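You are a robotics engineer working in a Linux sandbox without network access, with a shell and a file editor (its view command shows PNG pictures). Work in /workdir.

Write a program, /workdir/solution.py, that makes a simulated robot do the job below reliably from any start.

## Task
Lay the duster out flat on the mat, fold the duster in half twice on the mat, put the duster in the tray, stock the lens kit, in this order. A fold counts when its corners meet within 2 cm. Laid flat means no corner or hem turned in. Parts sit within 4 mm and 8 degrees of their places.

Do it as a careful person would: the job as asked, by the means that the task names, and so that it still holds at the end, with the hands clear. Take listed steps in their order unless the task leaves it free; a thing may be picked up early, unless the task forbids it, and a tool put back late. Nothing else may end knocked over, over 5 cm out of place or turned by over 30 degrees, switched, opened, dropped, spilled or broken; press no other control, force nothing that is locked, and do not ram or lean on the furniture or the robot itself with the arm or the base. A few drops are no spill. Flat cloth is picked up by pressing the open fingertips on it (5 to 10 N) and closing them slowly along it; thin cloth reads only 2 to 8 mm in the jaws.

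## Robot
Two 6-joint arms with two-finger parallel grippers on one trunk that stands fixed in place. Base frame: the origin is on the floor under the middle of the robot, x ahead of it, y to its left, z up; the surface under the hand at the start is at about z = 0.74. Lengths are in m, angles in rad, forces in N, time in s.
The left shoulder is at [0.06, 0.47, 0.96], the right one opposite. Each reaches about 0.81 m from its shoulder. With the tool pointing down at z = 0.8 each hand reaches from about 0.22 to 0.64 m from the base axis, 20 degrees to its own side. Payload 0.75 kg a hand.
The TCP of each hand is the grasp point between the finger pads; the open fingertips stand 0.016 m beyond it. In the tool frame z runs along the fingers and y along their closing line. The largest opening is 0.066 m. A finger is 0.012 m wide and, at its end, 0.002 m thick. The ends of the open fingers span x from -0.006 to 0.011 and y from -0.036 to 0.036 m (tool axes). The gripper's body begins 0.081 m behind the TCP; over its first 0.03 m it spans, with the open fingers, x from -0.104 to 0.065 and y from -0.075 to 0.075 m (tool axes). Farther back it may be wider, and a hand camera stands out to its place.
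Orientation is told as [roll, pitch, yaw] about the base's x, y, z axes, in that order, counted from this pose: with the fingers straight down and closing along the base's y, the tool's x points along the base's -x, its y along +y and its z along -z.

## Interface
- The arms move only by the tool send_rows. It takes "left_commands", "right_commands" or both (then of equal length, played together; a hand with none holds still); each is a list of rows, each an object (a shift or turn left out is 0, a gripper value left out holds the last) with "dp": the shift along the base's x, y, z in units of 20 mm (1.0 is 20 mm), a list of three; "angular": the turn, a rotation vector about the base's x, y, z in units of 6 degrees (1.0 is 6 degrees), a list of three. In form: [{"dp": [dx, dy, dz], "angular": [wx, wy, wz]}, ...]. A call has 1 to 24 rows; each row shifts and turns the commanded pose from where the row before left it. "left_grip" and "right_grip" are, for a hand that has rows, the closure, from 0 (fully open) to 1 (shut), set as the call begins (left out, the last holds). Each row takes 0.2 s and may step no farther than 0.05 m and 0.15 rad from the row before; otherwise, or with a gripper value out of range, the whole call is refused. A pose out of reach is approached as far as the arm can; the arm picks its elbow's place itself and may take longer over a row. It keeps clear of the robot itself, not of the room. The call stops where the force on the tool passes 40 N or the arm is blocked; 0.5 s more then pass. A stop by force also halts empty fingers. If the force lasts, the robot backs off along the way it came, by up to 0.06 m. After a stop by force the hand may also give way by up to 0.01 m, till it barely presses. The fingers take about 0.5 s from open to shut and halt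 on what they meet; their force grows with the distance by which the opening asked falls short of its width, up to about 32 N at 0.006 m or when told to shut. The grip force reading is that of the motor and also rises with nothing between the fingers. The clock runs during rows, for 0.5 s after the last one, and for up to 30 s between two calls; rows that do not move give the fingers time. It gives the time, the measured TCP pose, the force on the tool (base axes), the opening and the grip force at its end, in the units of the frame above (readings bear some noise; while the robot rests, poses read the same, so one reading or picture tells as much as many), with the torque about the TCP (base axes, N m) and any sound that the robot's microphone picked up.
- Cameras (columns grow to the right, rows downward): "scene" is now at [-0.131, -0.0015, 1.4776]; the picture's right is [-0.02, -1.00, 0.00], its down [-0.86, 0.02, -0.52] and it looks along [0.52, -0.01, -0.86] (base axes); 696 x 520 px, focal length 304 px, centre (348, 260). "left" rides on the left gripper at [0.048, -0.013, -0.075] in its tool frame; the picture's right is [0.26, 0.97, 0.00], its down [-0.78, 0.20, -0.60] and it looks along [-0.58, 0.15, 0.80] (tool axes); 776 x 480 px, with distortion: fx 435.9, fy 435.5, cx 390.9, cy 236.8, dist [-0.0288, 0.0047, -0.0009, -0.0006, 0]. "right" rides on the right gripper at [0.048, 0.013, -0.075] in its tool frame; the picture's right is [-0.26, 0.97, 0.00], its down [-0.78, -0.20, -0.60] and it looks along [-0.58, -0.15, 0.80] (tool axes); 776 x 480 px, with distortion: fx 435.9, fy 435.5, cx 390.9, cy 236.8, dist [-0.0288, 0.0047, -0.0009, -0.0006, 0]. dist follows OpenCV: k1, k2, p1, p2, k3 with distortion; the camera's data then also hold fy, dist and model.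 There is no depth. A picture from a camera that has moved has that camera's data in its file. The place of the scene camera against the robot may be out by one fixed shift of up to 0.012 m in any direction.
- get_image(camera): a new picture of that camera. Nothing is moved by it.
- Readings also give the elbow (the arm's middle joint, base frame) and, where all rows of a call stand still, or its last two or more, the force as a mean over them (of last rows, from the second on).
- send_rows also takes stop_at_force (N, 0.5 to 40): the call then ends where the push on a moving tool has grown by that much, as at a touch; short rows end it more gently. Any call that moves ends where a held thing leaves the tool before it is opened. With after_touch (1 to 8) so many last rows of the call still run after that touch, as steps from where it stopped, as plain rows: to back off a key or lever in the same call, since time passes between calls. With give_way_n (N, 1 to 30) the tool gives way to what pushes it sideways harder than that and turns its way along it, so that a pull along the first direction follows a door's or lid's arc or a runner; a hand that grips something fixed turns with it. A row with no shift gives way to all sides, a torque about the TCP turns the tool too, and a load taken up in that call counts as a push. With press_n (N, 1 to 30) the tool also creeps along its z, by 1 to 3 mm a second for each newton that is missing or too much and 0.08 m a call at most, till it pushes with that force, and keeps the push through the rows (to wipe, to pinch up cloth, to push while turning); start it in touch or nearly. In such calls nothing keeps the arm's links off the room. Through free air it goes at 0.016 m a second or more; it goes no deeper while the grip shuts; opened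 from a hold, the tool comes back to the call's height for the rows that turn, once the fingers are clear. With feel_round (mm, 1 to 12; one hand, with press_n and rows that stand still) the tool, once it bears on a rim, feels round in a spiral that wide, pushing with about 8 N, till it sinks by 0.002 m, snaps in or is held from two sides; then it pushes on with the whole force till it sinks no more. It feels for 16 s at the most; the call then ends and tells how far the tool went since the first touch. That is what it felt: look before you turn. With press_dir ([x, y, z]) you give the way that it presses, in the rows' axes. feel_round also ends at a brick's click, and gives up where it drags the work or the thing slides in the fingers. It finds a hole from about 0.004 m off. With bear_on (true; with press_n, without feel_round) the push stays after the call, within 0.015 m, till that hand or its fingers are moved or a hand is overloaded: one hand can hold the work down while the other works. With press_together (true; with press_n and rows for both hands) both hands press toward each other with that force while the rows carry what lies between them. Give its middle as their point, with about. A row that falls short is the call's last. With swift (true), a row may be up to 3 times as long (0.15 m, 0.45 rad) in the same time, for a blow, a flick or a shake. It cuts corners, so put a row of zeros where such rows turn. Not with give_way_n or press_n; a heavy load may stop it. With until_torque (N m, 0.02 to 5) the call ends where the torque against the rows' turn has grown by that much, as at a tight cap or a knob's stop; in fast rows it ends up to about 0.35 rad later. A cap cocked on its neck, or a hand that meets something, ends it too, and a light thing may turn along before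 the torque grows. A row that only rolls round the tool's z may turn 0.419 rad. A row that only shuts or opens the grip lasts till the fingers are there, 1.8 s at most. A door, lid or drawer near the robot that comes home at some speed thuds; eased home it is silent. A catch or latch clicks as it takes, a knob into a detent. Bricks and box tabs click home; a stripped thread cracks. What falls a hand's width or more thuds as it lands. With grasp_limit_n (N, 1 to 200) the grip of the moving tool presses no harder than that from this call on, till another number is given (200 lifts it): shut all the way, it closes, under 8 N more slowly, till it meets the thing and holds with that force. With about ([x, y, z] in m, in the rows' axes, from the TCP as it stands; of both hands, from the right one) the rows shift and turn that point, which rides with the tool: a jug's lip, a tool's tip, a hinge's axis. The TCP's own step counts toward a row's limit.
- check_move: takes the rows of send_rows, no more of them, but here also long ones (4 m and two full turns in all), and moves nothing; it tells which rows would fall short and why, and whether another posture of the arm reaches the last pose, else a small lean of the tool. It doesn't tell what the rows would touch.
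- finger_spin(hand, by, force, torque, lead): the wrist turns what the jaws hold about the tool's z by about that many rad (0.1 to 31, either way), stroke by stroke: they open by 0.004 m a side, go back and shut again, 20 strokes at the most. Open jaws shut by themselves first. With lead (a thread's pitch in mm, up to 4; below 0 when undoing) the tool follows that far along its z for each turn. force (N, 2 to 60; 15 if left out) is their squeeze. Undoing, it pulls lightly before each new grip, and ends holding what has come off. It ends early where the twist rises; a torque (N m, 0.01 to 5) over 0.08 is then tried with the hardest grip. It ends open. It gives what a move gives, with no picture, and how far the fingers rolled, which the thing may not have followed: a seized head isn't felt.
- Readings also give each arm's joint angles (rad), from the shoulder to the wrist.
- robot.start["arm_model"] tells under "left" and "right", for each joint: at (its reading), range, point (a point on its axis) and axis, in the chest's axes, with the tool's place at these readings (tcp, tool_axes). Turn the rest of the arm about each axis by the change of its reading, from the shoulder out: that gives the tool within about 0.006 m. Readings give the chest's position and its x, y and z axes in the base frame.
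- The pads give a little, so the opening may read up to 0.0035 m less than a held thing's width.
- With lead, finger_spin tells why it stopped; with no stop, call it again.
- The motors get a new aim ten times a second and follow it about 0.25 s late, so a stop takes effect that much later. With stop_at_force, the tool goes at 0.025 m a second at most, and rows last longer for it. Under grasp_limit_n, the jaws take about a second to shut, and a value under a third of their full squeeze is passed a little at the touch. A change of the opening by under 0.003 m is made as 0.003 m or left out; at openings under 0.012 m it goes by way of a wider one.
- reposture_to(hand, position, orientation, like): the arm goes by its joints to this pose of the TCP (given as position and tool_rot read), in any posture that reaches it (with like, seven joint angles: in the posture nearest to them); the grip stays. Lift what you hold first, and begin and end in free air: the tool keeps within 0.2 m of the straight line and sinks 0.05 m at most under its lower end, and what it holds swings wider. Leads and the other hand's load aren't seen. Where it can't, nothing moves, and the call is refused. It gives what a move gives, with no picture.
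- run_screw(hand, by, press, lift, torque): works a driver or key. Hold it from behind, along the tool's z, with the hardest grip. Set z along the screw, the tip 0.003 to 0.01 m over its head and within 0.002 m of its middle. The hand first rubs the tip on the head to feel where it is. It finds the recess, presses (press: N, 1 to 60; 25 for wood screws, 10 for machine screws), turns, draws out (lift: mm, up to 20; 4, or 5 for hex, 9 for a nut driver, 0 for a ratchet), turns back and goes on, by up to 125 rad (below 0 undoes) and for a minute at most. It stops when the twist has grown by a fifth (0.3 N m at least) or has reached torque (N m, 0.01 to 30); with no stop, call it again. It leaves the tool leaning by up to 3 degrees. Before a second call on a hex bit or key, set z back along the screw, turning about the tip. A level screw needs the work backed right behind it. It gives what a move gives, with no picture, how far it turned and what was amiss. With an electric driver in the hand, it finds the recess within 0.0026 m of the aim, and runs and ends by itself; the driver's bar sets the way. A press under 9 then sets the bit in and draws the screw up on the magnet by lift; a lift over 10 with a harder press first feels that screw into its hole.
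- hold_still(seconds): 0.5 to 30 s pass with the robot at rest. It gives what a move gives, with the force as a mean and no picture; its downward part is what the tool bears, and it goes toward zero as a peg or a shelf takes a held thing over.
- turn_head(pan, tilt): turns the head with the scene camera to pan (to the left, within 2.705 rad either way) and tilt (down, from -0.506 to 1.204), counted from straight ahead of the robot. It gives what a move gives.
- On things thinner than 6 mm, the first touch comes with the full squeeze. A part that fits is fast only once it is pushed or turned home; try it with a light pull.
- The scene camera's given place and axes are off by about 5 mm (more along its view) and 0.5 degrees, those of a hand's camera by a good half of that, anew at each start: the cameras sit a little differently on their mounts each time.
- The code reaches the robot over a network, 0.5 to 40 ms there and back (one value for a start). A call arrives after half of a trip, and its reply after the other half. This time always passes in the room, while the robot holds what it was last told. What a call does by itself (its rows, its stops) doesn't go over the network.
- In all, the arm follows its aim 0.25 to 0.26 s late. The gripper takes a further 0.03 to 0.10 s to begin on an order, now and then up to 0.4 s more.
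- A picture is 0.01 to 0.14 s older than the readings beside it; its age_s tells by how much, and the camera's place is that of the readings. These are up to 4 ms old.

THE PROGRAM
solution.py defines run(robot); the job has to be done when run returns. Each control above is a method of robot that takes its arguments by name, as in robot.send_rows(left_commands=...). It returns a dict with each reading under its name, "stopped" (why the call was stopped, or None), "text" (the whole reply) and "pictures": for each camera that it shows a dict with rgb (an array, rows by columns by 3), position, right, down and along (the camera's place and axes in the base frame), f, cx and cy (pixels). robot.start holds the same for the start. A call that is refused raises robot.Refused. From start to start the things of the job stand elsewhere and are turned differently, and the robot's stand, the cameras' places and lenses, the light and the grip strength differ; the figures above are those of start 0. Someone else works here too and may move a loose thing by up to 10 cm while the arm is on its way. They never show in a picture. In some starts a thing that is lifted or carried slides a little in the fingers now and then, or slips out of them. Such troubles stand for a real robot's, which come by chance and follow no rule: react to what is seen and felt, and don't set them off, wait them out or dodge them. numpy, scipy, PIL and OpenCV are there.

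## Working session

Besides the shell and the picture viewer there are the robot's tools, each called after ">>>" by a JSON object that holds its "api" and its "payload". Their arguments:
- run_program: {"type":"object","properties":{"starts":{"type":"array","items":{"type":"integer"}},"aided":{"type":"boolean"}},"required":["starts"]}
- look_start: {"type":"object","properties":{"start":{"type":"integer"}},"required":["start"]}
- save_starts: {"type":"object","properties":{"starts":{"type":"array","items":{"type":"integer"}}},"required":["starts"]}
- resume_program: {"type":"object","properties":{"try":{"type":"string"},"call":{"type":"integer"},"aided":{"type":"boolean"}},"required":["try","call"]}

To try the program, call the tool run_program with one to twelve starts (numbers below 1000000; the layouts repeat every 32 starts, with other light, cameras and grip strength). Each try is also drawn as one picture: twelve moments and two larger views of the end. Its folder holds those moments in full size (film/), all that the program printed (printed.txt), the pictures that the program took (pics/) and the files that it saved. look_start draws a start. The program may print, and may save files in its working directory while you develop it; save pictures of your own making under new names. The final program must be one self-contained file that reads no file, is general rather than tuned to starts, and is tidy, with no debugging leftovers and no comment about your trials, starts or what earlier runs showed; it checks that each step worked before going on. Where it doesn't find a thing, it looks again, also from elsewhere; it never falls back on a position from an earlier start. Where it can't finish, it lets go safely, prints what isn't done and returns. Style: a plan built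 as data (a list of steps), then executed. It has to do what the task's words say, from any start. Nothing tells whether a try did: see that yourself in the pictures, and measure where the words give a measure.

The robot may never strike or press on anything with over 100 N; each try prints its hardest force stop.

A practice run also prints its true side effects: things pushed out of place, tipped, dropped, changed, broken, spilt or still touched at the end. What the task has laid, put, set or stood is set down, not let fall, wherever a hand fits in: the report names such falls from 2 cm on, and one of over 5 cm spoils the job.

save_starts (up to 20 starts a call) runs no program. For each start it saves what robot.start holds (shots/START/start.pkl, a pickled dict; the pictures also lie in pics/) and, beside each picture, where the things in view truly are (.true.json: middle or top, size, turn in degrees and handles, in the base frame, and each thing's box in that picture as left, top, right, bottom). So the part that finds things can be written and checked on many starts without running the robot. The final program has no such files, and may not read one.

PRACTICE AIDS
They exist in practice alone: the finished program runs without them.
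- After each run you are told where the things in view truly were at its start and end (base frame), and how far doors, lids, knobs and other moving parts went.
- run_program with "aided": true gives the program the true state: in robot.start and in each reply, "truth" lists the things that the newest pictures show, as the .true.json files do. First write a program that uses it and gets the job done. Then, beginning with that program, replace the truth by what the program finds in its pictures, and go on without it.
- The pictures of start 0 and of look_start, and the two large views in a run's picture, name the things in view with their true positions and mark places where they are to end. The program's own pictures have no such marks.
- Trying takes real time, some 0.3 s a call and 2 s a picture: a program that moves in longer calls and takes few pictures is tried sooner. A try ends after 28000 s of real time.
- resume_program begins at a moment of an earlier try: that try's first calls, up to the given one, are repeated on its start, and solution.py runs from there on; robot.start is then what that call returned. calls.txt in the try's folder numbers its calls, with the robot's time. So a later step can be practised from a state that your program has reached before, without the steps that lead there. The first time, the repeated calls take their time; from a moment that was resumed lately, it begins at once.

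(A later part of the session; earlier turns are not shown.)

View /workdir/pics/a.png

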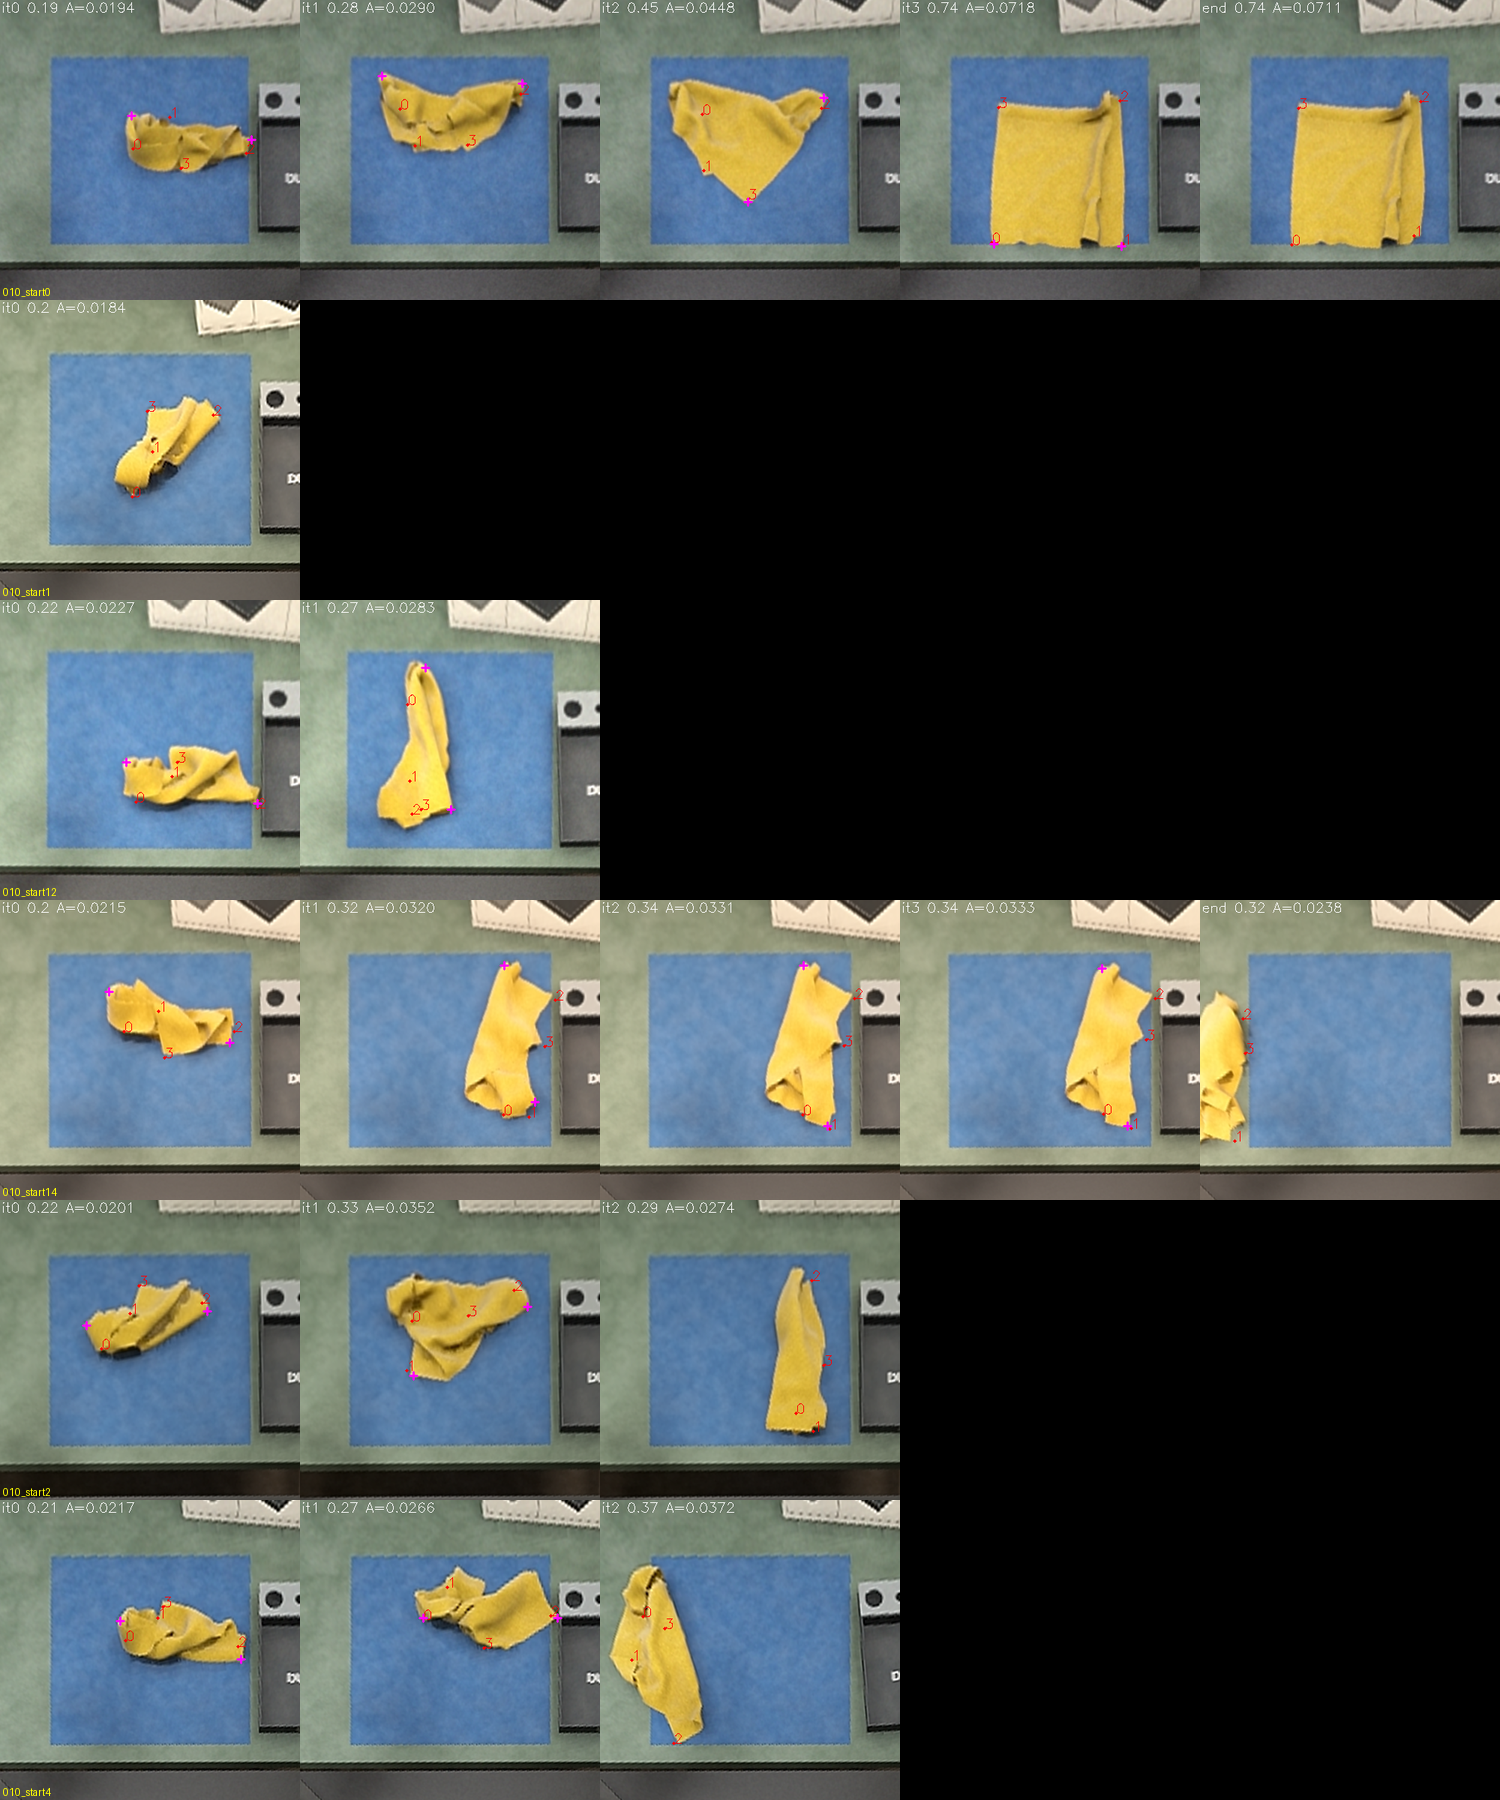

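```bash
cd /workdir; ls; ls dev runs; cat dev/lib2.py
```

```text
dev
pics
runs
shots
solution.py
start0
dev:
e1.py
e2.py
e3.py
e4.py
e5.py
grid.py
job1.py
lib0.py
lib1.py
lib2.py
mont.py
vis1.py

runs:
002_start1
004_start0
005_start4
006_start1
006_start10
006_start2
006_start4
007_start1
007_start10
007_start14
007_start17
007_start2
007_start4
008_start1
008_start14
008_start17
008_start4
009_start0
009_start1
009_start12
009_start14
009_start17
009_start4
010_start0
010_start1
010_start12
010_start14
010_start2
010_start4
import time, pickle, json
import numpy as np, cv2
from scipy.spatial.transform import Rotation as Rot
T0=time.time()
_log=open('log.txt','w')
def log(*a):
    print(*[np.round(x,3).tolist() if isinstance(x,np.ndarray) else (round(x,3) if isinstance(x,float) else x) for x in a],file=_log,flush=True)
R0=np.diag([-1.,1,-1])
SH={'left':np.array([0.06,0.47,0.96]),'right':np.array([0.06,-0.47,0.96])}
UP=np.array([0,0,1.])
norm=np.linalg.norm
def unit(v): return np.asarray(v)/norm(v)
def heading(v): return np.degrees(np.arctan2(v[1],v[0]))
def toward(a): return np.array([np.cos(np.radians(a)),np.sin(np.radians(a))])
def wrap(a): return (a+180)%360-180
def at(p,z): return np.array([p[0],p[1],z],float)
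def rpy2R(r): return Rot.from_euler('xyz',r).as_matrix()@R0
def azim(h,p): return heading(np.array(p[:2])-SH[h][:2])
def rot(yaw,tilt): return Rot.from_euler('ZY',[yaw,-tilt],degrees=True).as_matrix()@R0
def joints(h,p,R):
    w=np.asarray(p)-0.2*R[:,2]-SH[h]; r=np.hypot(w[0],w[1]); d=norm(w); a,b=0.3059,0.3
    if d>a+b or d<0.05: return None
    e=np.pi-np.arccos((a*a+b*b-d*d)/(2*a*b)); s=np.arctan2(r,w[2])-np.arccos((a*a+d*d-b*b)/(2*a*d))
    o=np.array([w[0]/r,w[1]/r,0]); l=np.cross(UP,o); f=o*np.sin(s+e)+UP*np.cos(s+e); n=np.cross(l,f)
    z=R[:,2]; ax=unit(np.cross(f,z))
    return np.array([np.arctan2(w[1],w[0]),s-0.1974,e+0.1974,np.arctan2(l@z,n@z),np.arccos(f@z),np.arctan2(np.cross(ax,R[:,1])@z,ax@R[:,1])])
def reachable(h,p,yaw,tilt):
    q=joints(h,p,rot(yaw,tilt))
    return q is not None and abs(q[0])<1.7 and q[1]<1.18 and 0.55<q[2]<2.65 and abs(q[3])<1.5 and 0.22<q[4]<2.05 and abs(q[5])<2.85
def fit_tilt(h,p,yaw,t,most=75):
    for d in range(0,120):
        for u in (t+d,t-d):
            if abs(u)<=most and reachable(h,p,yaw,u): return u
class Bot:
    def __init__(s,robot):
        s.r=robot; s.last=robot.start; s.cp={}; s.cR={}; s.ts={}
        for h in SH: s.sync(h)
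    def sync(s,h):
        s.cp[h]=s.p(h); s.cR[h]=R=s.R(h); yaw=heading(R[:,1])-90
        s.ts[h]=np.array([wrap(yaw),np.degrees(np.arctan2(R[:2,2]@toward(yaw),-R[2,2]))])
    def p(s,h): return np.array(s.last[h+'_position'])
    def R(s,h): return rpy2R(s.last[h+'_tool_rot'])
    def show(s,tag,hs):
        L=s.last
        for h in hs:
            log(tag,h,'t',L['time'],'p',s.p(h),s.ts[h].round(),'err',np.round((s.p(h)-s.cp[h])*1000),'rerr',np.round(np.degrees(Rot.from_matrix(s.R(h)@s.cR[h].T).as_rotvec()),1),'F',L[h+'_contact_force'],'w',L[h+'_width'],L[h+'_grip_force'])
        if L['stopped']: log('    ',L['stopped'][:90])
    def move(s,step=0.04,rstep=0.13,grip={},hold=0,**kw):
        """each hand: a waypoint (p,yaw,tilt) or a list of them"""
        T={h:kw.pop(h) for h in list(kw) if h in SH}
        T={h:(v if isinstance(v,list) else [v]) for h,v in T.items()}
        rows={h:[] for h in T}; p0={h:s.cp[h].copy() for h in T}
        for k in range(max(len(v) for v in T.values())):
            seg={}; N=1
            for h,v in T.items():
                a=np.r_[s.cp[h],s.ts[h]]; w=v[k] if k<len(v) else None
                b=a.copy()
                if w is not None:
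                    if w[0] is not None: b[:3]=w[0]
                    for i in (1,2):
                        if len(w)>i and w[i] is not None: b[2+i]=w[i]
                    t=fit_tilt(h,b[:3],b[3],b[4])
                    if t is None: raise RuntimeError(f'unreachable {h} {b}')
                    b[4]=t
                off=Rot.from_matrix(s.cR[h]@rot(*a[3:]).T).as_rotvec()
                us=np.linspace(0,1,13); P=a+us[:,None]*(b-a)
                for c in P[1:-1]:
                    t=fit_tilt(h,c[:3],c[3],c[4])
                    if t is not None: c[4]=t
                def f(u,P=P,off=off):
                    c=np.array([np.interp(u,us,x) for x in P.T]); return c[:3],Rot.from_rotvec(off*(1-u)).as_matrix()@rot(*c[3:])
                seg[h]=(f,b)
                Rs=[f(u)[1] for u in us]
                ang=12*max(Rot.from_matrix(y@x.T).magnitude() for x,y in zip(Rs,Rs[1:]))
                N=max(N,int(np.ceil(norm(b[:3]-a[:3])/step-1e-6)),int(np.ceil(ang/rstep)))
            for h,(f,b) in seg.items():
                for i in range(1,N+1):
                    p,R=f(i/N)
                    rows[h].append({'dp':list((p-s.cp[h])/0.02),'angular':list(np.degrees(Rot.from_matrix(R@s.cR[h].T).as_rotvec())/6)})
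                    s.cp[h],s.cR[h]=p,R
                s.ts[h]=b[3:]
        for h in T: rows[h]+=[{'dp':[0,0,0]}]*hold
        for i in range(0,len(rows[h]),24):
            a={h+'_commands':rows[h][i:i+24] for h in T}
            a.update({h+'_grip':g for h,g in grip.items()})
            s.last=s.r.send_rows(**a,**kw)
            bad=s.last['stopped'] or 'short' in s.last['text']
            if bad: break
        if bad and 'row\'s line' in (s.last['stopped'] or ''):
            for h in T:
                if norm(s.cp[h]-p0[h])>1e-6:
                    u=unit(s.cp[h]-p0[h]); s.cp[h]=p0[h]+u*((s.p(h)-p0[h])@u)
        elif bad and 'measured one' in (s.last['stopped'] or ''):
            for h in T: s.sync(h)
        elif bad:
            s.show('move',T); log(s.last['text']); raise RuntimeError('short')
        s.show('move',T)
        return s.last
    def pic(s,cam,tag=''):
        o=s.r.get_image(camera=cam); s.tr=s.truth(o,cam+tag)
        return o['pictures'][cam]
    def truth(s,o=None,tag=''):
        o=o or s.last
        for t in o.get('truth',[]):
            if t['name']=='duster':
                log('   duster',tag,t['own_corners'],t['lies_open'],t['top_z'],'rt',round(time.time()-T0)); return t
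```

```bash
cd /workdir; cat dev/vis1.py dev/job1.py dev/e5.py; cat dev/grid.py dev/mont.py
```

```text
TABLE=0.741
def project(c,P):
    d=np.asarray(P,float)-c['position']; z=d@c['along']; x=d@c['right']/z; y=d@c['down']/z
    if 'dist' in c:
        k1,k2,p1,p2,k3=c['dist']; r2=np.minimum(x*x+y*y,3); k=1+r2*(k1+r2*(k2+r2*k3))
        x,y=x*k+2*p1*x*y+p2*(r2+2*x*x), y*k+p1*(r2+2*y*y)+2*p2*x*y
    uv=np.stack([c['f']*x+c['cx'],c.get('fy',c['f'])*y+c['cy']],-1)
    return np.where((z>1e-3)[...,None],uv,-1e4)
def rays(c,uv):
    uv=np.asarray(uv,float); K=np.array([[c['f'],0,c['cx']],[0,c.get('fy',c['f']),c['cy']],[0,0,1]])
    n=cv2.undistortPoints(uv.reshape(-1,1,2),K,np.asarray(c.get('dist',np.zeros(5)),float)).reshape(uv.shape)
    return n[...,:1]*c['right']+n[...,1:]*c['down']+c['along']
def hit(c,uv,z=TABLE):
    d=rays(c,uv); return c['position']+d*((z-c['position'][2])/d[...,2:])
def topview(c,centre,half,res,z=TABLE):
    """up is +x, left is +y"""
    n=int(round(2*half/res)); a=half-(np.arange(n)+0.5)*res
    P=np.stack(np.broadcast_arrays(centre[0]+a[:,None],centre[1]+a[None,:],z),-1)
    uv=project(c,P).astype(np.float32)-0.5
    return cv2.remap(c['rgb'],uv[...,0],uv[...,1],cv2.INTER_CUBIC)
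def yellow(rgb):
    r,g,b=cv2.split(cv2.GaussianBlur(rgb,(0,0),0.8).astype(np.float32))
    return ((r-b>0.30*r)&(r>g)&(g>0.62*r)&(g-b>0.2*r)&(r>50)).astype(np.uint8)
def blue(rgb):
    h=cv2.cvtColor(cv2.GaussianBlur(rgb,(0,0),0.8),cv2.COLOR_RGB2HSV).astype(int)
    return ((h[...,0]>=98)&(h[...,0]<=122)&(h[...,1]>60)&(h[...,2]>50)).astype(np.uint8)
def biggest(m):
    n,l,st,_=cv2.connectedComponentsWithStats(m)
    return (l==1+np.argmax(st[1:,4])).astype(np.uint8) if n>1 else m
PARK={'left':([0.25,0.42,1.05],-10,10),'right':([0.25,-0.33,1.05],30,10)}
SIDE=0.29
def outline(m,centre,half,res):
    k=max(cv2.findContours(m,0,1)[0],key=len)[:,0,::-1]
    return centre+half-(k+0.5)*res
def vertices(K):
    ds=np.array([toward(a) for a in range(0,360,5)]); idx=np.argmax(K@ds.T,0); P=K[idx]
    n=np.array([(norm(P-p,axis=1)<0.012).sum() for p in P],float); V=[]
    while n.max()>=6:
        i=np.argmax(n); g=norm(P-P[i],axis=1)<0.012; d=unit(ds[g].sum(0))
        j=np.argmax(K@d); V.append((j,K[j],d,g.sum()*5)); n[norm(P-P[i],axis=1)<0.025]=0
    return V
class Job:
    def __init__(s,robot):
        s.b=b=Bot(robot); s.n=0; s.off=np.zeros(3); s.offs=[]
        b.move(**PARK,grip={'left':0,'right':0})
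        b.last=robot.turn_head(pan=0.22,tilt=0.9)
        c=b.pic('scene'); s.c=c
        (cx,cy),_,_=cv2.minAreaRect(cv2.findNonZero(biggest(blue(topview(c,[0.5,0.2],0.45,0.002)))))
        s.mat0=np.array([0.5,0.2])+0.45-(np.array([cy,cx])+0.5)*0.002; log('mat',s.mat0)
    @property
    def mat(s): return s.mat0+s.off[:2]
    def look(s,tag):
        if s.offs: s.off[:2]=np.median(s.offs,0)
        c=s.b.pic('scene',tag); c0=dict(c); c['position']=c['position']+s.off
        s.v=v=topview(c,s.mat,0.3,0.0015); s.m=m=biggest(cv2.morphologyEx(yellow(v),cv2.MORPH_OPEN,np.ones((3,3))))
        s.n+=1; s.tag=tag; s.K=outline(m,s.mat,0.3,0.0015)
        pickle.dump(dict(c=c,mat=s.mat,tr=s.b.tr,K=s.K),open(f'd{s.n:02d}.pkl','wb'))
        for i,p in enumerate(s.b.tr['own_corners'] if s.b.tr else []):
            q=s.px(hit(c,project(c,np.array(p)))); cv2.circle(v,q,2,(255,0,0),-1); cv2.putText(v,str(i),q,0,0.6,(255,0,0))
        cv2.putText(v,f"{tag} {s.b.tr['lies_open'] if s.b.tr else ''} A={m.sum()*0.0015**2:.4f}",(2,16),0,0.6,(255,255,255)); s.mark()
        return s.K
    def px(s,p): return tuple(int(x) for x in ((s.mat+0.3-p[:2])/0.0015)[::-1])
    def mark(s,*P):
        for p in P: cv2.drawMarker(s.v,s.px(p),(255,0,255),0,10,2)
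        cv2.imwrite(f'v{s.n:02d}.png',s.v[...,::-1])
    def wrist(s,h,p,line):
        opts=[]
        for y in (line,line+180):
            for d in range(-60,61,10):
                yy=azim(h,p)+wrap(y+d-azim(h,p))
                if abs(yy-azim(h,p))>110: continue
                for t in range(0,47,3):
                    if all(reachable(h,at(p+0.012*unit(p-SH[h][:2]),z),yy,t) for z in (0.745,0.80)):
                        opts.append((abs(d)+0.3*abs(t)+0.1*abs(yy-azim(h,p)),yy,t)); break
        return min(opts) if opts else None
    def refine(s,h,p,d):
        c=s.b.pic(h); v=topview(c,p,0.06,0.0005); m=cv2.morphologyEx(yellow(v),cv2.MORPH_OPEN,np.ones((5,5)))
        P=p+0.06-(np.argwhere(m)+0.5)*0.0005; P=P[norm(P-p,axis=1)<0.04]
        q=P[np.argmax(P@d)] if len(P) else p
        cv2.drawMarker(v,tuple(int(x) for x in ((p+0.06-q)/0.0005)[::-1]),(255,0,255),0,10,2)
        cv2.imwrite(f'h{s.n:02d}{h}0.png',v[...,::-1]); log('refine',h,p,q-p)
        s.offs.append(s.off[:2]+q-p)
        return q,P
    def pinch(s,G,opening=0.04,inset=0.016):
        """G: hand -> (vertex, outward direction, direction of the ridge)"""
        b=s.b; W={h:s.wrist(h,p,a)[1:] for h,(p,d,a) in G.items()}
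        def tcp(h,p,z): return at(p,z)-0.016*rot(*W[h])[:,2]
        b.move(**{h:[(at(b.cp[h],max(b.cp[h][2],0.87)),),(at(p,0.87),*W[h]),(tcp(h,p-0.01*d,0.785),*W[h])] for h,(p,d,a) in G.items()},grip={h:0 for h in G})
        goal={}
        for h,(p,d,a) in G.items():
            q,P=s.refine(h,p,d); near=P[norm(P-q,axis=1)<0.03]
            goal[h]=q+inset*(unit(near.mean(0)-q) if len(near) else -d)
        b.move(**{h:(tcp(h,goal[h],0.755),) for h in G},grip={h:1-opening/0.066 for h in G},step=0.015)
        b.move(**{h:(b.cp[h]+0.7*at(tcp(h,goal[h],0)-b.p(h),0)-0.021*UP,) for h in G},step=0.007)
        for h in G: log('at',h,(b.p(h)-tcp(h,goal[h],0.741))*1000); cv2.imwrite(f'h{s.n:02d}{h}1.png',b.pic(h)['rgb'][...,::-1])
        b.move(**{h:None for h in G},hold=2,grip={h:1 for h in G})
        b.move(**{h:(b.cp[h]+0.06*UP,) for h in G},step=0.02)
        for h in G: cv2.imwrite(f'h{s.n:02d}{h}2.png',b.pic(h)['rgb'][...,::-1])
    def pair(s,first):
        K=s.K; V=vertices(K); best=[]
        for i,p,dp,ap in V:
            for j,q,dq,aq in V:
                w=norm(p-q)
                if w<0.16: continue
                line=heading(p-q); L=s.wrist('left',p,line); R=s.wrist('right',q,line)
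                if not L or not R or not -30<line<150: continue
                if first: sc=w
                else:
                    a,b=sorted((i,j)); n=toward(line+90)
                    dev=min(np.abs((S-p)@n).max() for S in (K[a:b+1],np.r_[K[b:],K[:a+1]]))
                    sc=-abs(w-SIDE+0.01)-1.5*dev-0.5*(p[0]+q[0])+0.0005*(min(ap,90)+min(aq,90))
                best.append((sc,{'left':(p,dp,line),'right':(q,dq,line)}))
        return max(best,key=lambda t:t[0])[1]
    def both(s,x,z,w,yr,yaw=70):
        return dict(left=(np.array([x,yr+w,z]),-yaw,10),right=(np.array([x,yr,z]),yaw,10))
    def path(s,*ws,**kw):
        P=[s.both(*w) for w in ws]
        s.b.move(**{h:[p[h] for p in P] for h in SH},**kw)
    def stretch(s,x,z,yr):
        b=s.b; w=norm(b.p('left')-b.p('right'))
        b.move(**{h:(b.cp[h]+0.05*UP,) for h in SH})
        s.path((x,z,max(w-0.05,0.18),yr),(x,z,max(w-0.015,0.19),yr))
        d=(0.42-w)/2
        b.move(left=(b.cp['left']+[0,d,0],),right=(b.cp['right']-[0,d,0],),step=0.005,stop_at_force=6)
        w2=norm(b.p('left')-b.p('right')); log('span',w,w2,norm(b.cp['left']-b.cp['right']))
        cv2.imwrite(f's{s.n:02d}.png',b.pic('scene','hang')['rgb'][60:360,200:560,::-1])
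        return w2-0.004
    def lay_away(s):
        b=s.b; yr=max(s.mat[1]-0.16,-0.02); x0=s.mat[0]-0.21
        w=s.stretch(x0+0.04,1.10,yr)
        x1=next(x for x in np.arange(x0+0.30,0.3,-0.01) if fit_tilt('right',[x,yr,0.85],60,10) is not None)
        s.path((x0-0.02,1.08,w,yr),(x0+0.12,0.96,w,yr),(x1,0.85,w,yr,60),step=0.025)
        b.move(left=None,right=None,grip={'left':0,'right':0})
        b.move(**{h:[(b.cp[h]+0.1*UP,),PARK[h]] for h in SH})
def run(robot):
    j=Job(robot); b=j.b
    for k in range(4):
        j.look(f'it{k}'); G=j.pair(k==0); j.mark(*[g[0] for g in G.values()])
        j.pinch(G); j.lay_away()
    j.look('end')
def run(robot,run=run):
    try: run(robot)
    except Exception:
        import traceback; log(traceback.format_exc()); print('EXC')
import sys,glob,os
from PIL import Image, ImageDraw
# usage: grid.py run width patterns... : one row per start
run=sys.argv[1]; w=int(sys.argv[2]); pats=sys.argv[3:]
ds=sorted(glob.glob('/workdir/runs/'+run+('*' if 'start' not in run else '')))
rows=[[f for p in pats for f in sorted(glob.glob(d+'/'+p))] for d in ds]
def load(f):
    im=Image.open(f).convert('RGB')
    if im.size==(776,480): im=im.rotate(180)
    return im.resize((w,int(im.size[1]*w/im.size[0])),Image.LANCZOS)
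ims=[[load(f) for f in r] for r in rows]
h=max(i.size[1] for r in ims for i in r)
W=Image.new('RGB',(w*max(len(r) for r in rows),h*len(rows)))
for y,r in enumerate(ims):
    for x,im in enumerate(r): W.paste(im,(x*w,y*h))
    ImageDraw.Draw(W).text((3,y*h+h-14),os.path.basename(ds[y]),fill=(255,255,0))
W.save('/workdir/pics/a.png'); print(W.size)
import sys,glob,os
from PIL import Image, ImageDraw
# usage: mont.py rundir cols width names...
d=sys.argv[1]; cols=int(sys.argv[2]); w=int(sys.argv[3]); names=sys.argv[4:]
if not os.path.isdir(d): d=sorted(glob.glob('/workdir/runs/'+d+'*'))[-1]
fs=[]
for n in names: fs+=sorted(glob.glob(d+'/'+n+('' if n.endswith('g') else '*.png')))
ims=[]
for f in fs:
    im=Image.open(f).convert('RGB')
    if im.size==(776,480): im=im.rotate(180)
    im=im.resize((w,int(im.size[1]*w/im.size[0])),Image.LANCZOS); ImageDraw.Draw(im).text((3,3),os.path.basename(f),fill=(255,0,255)); ims.append(im)
h=max(i.size[1] for i in ims)
W=Image.new('RGB',(cols*w,h*((len(ims)+cols-1)//cols)))
for i,im in enumerate(ims): W.paste(im,((i%cols)*w,(i//cols)*h))
W.save('/workdir/pics/a.png'); print(d,len(ims),W.size)
```

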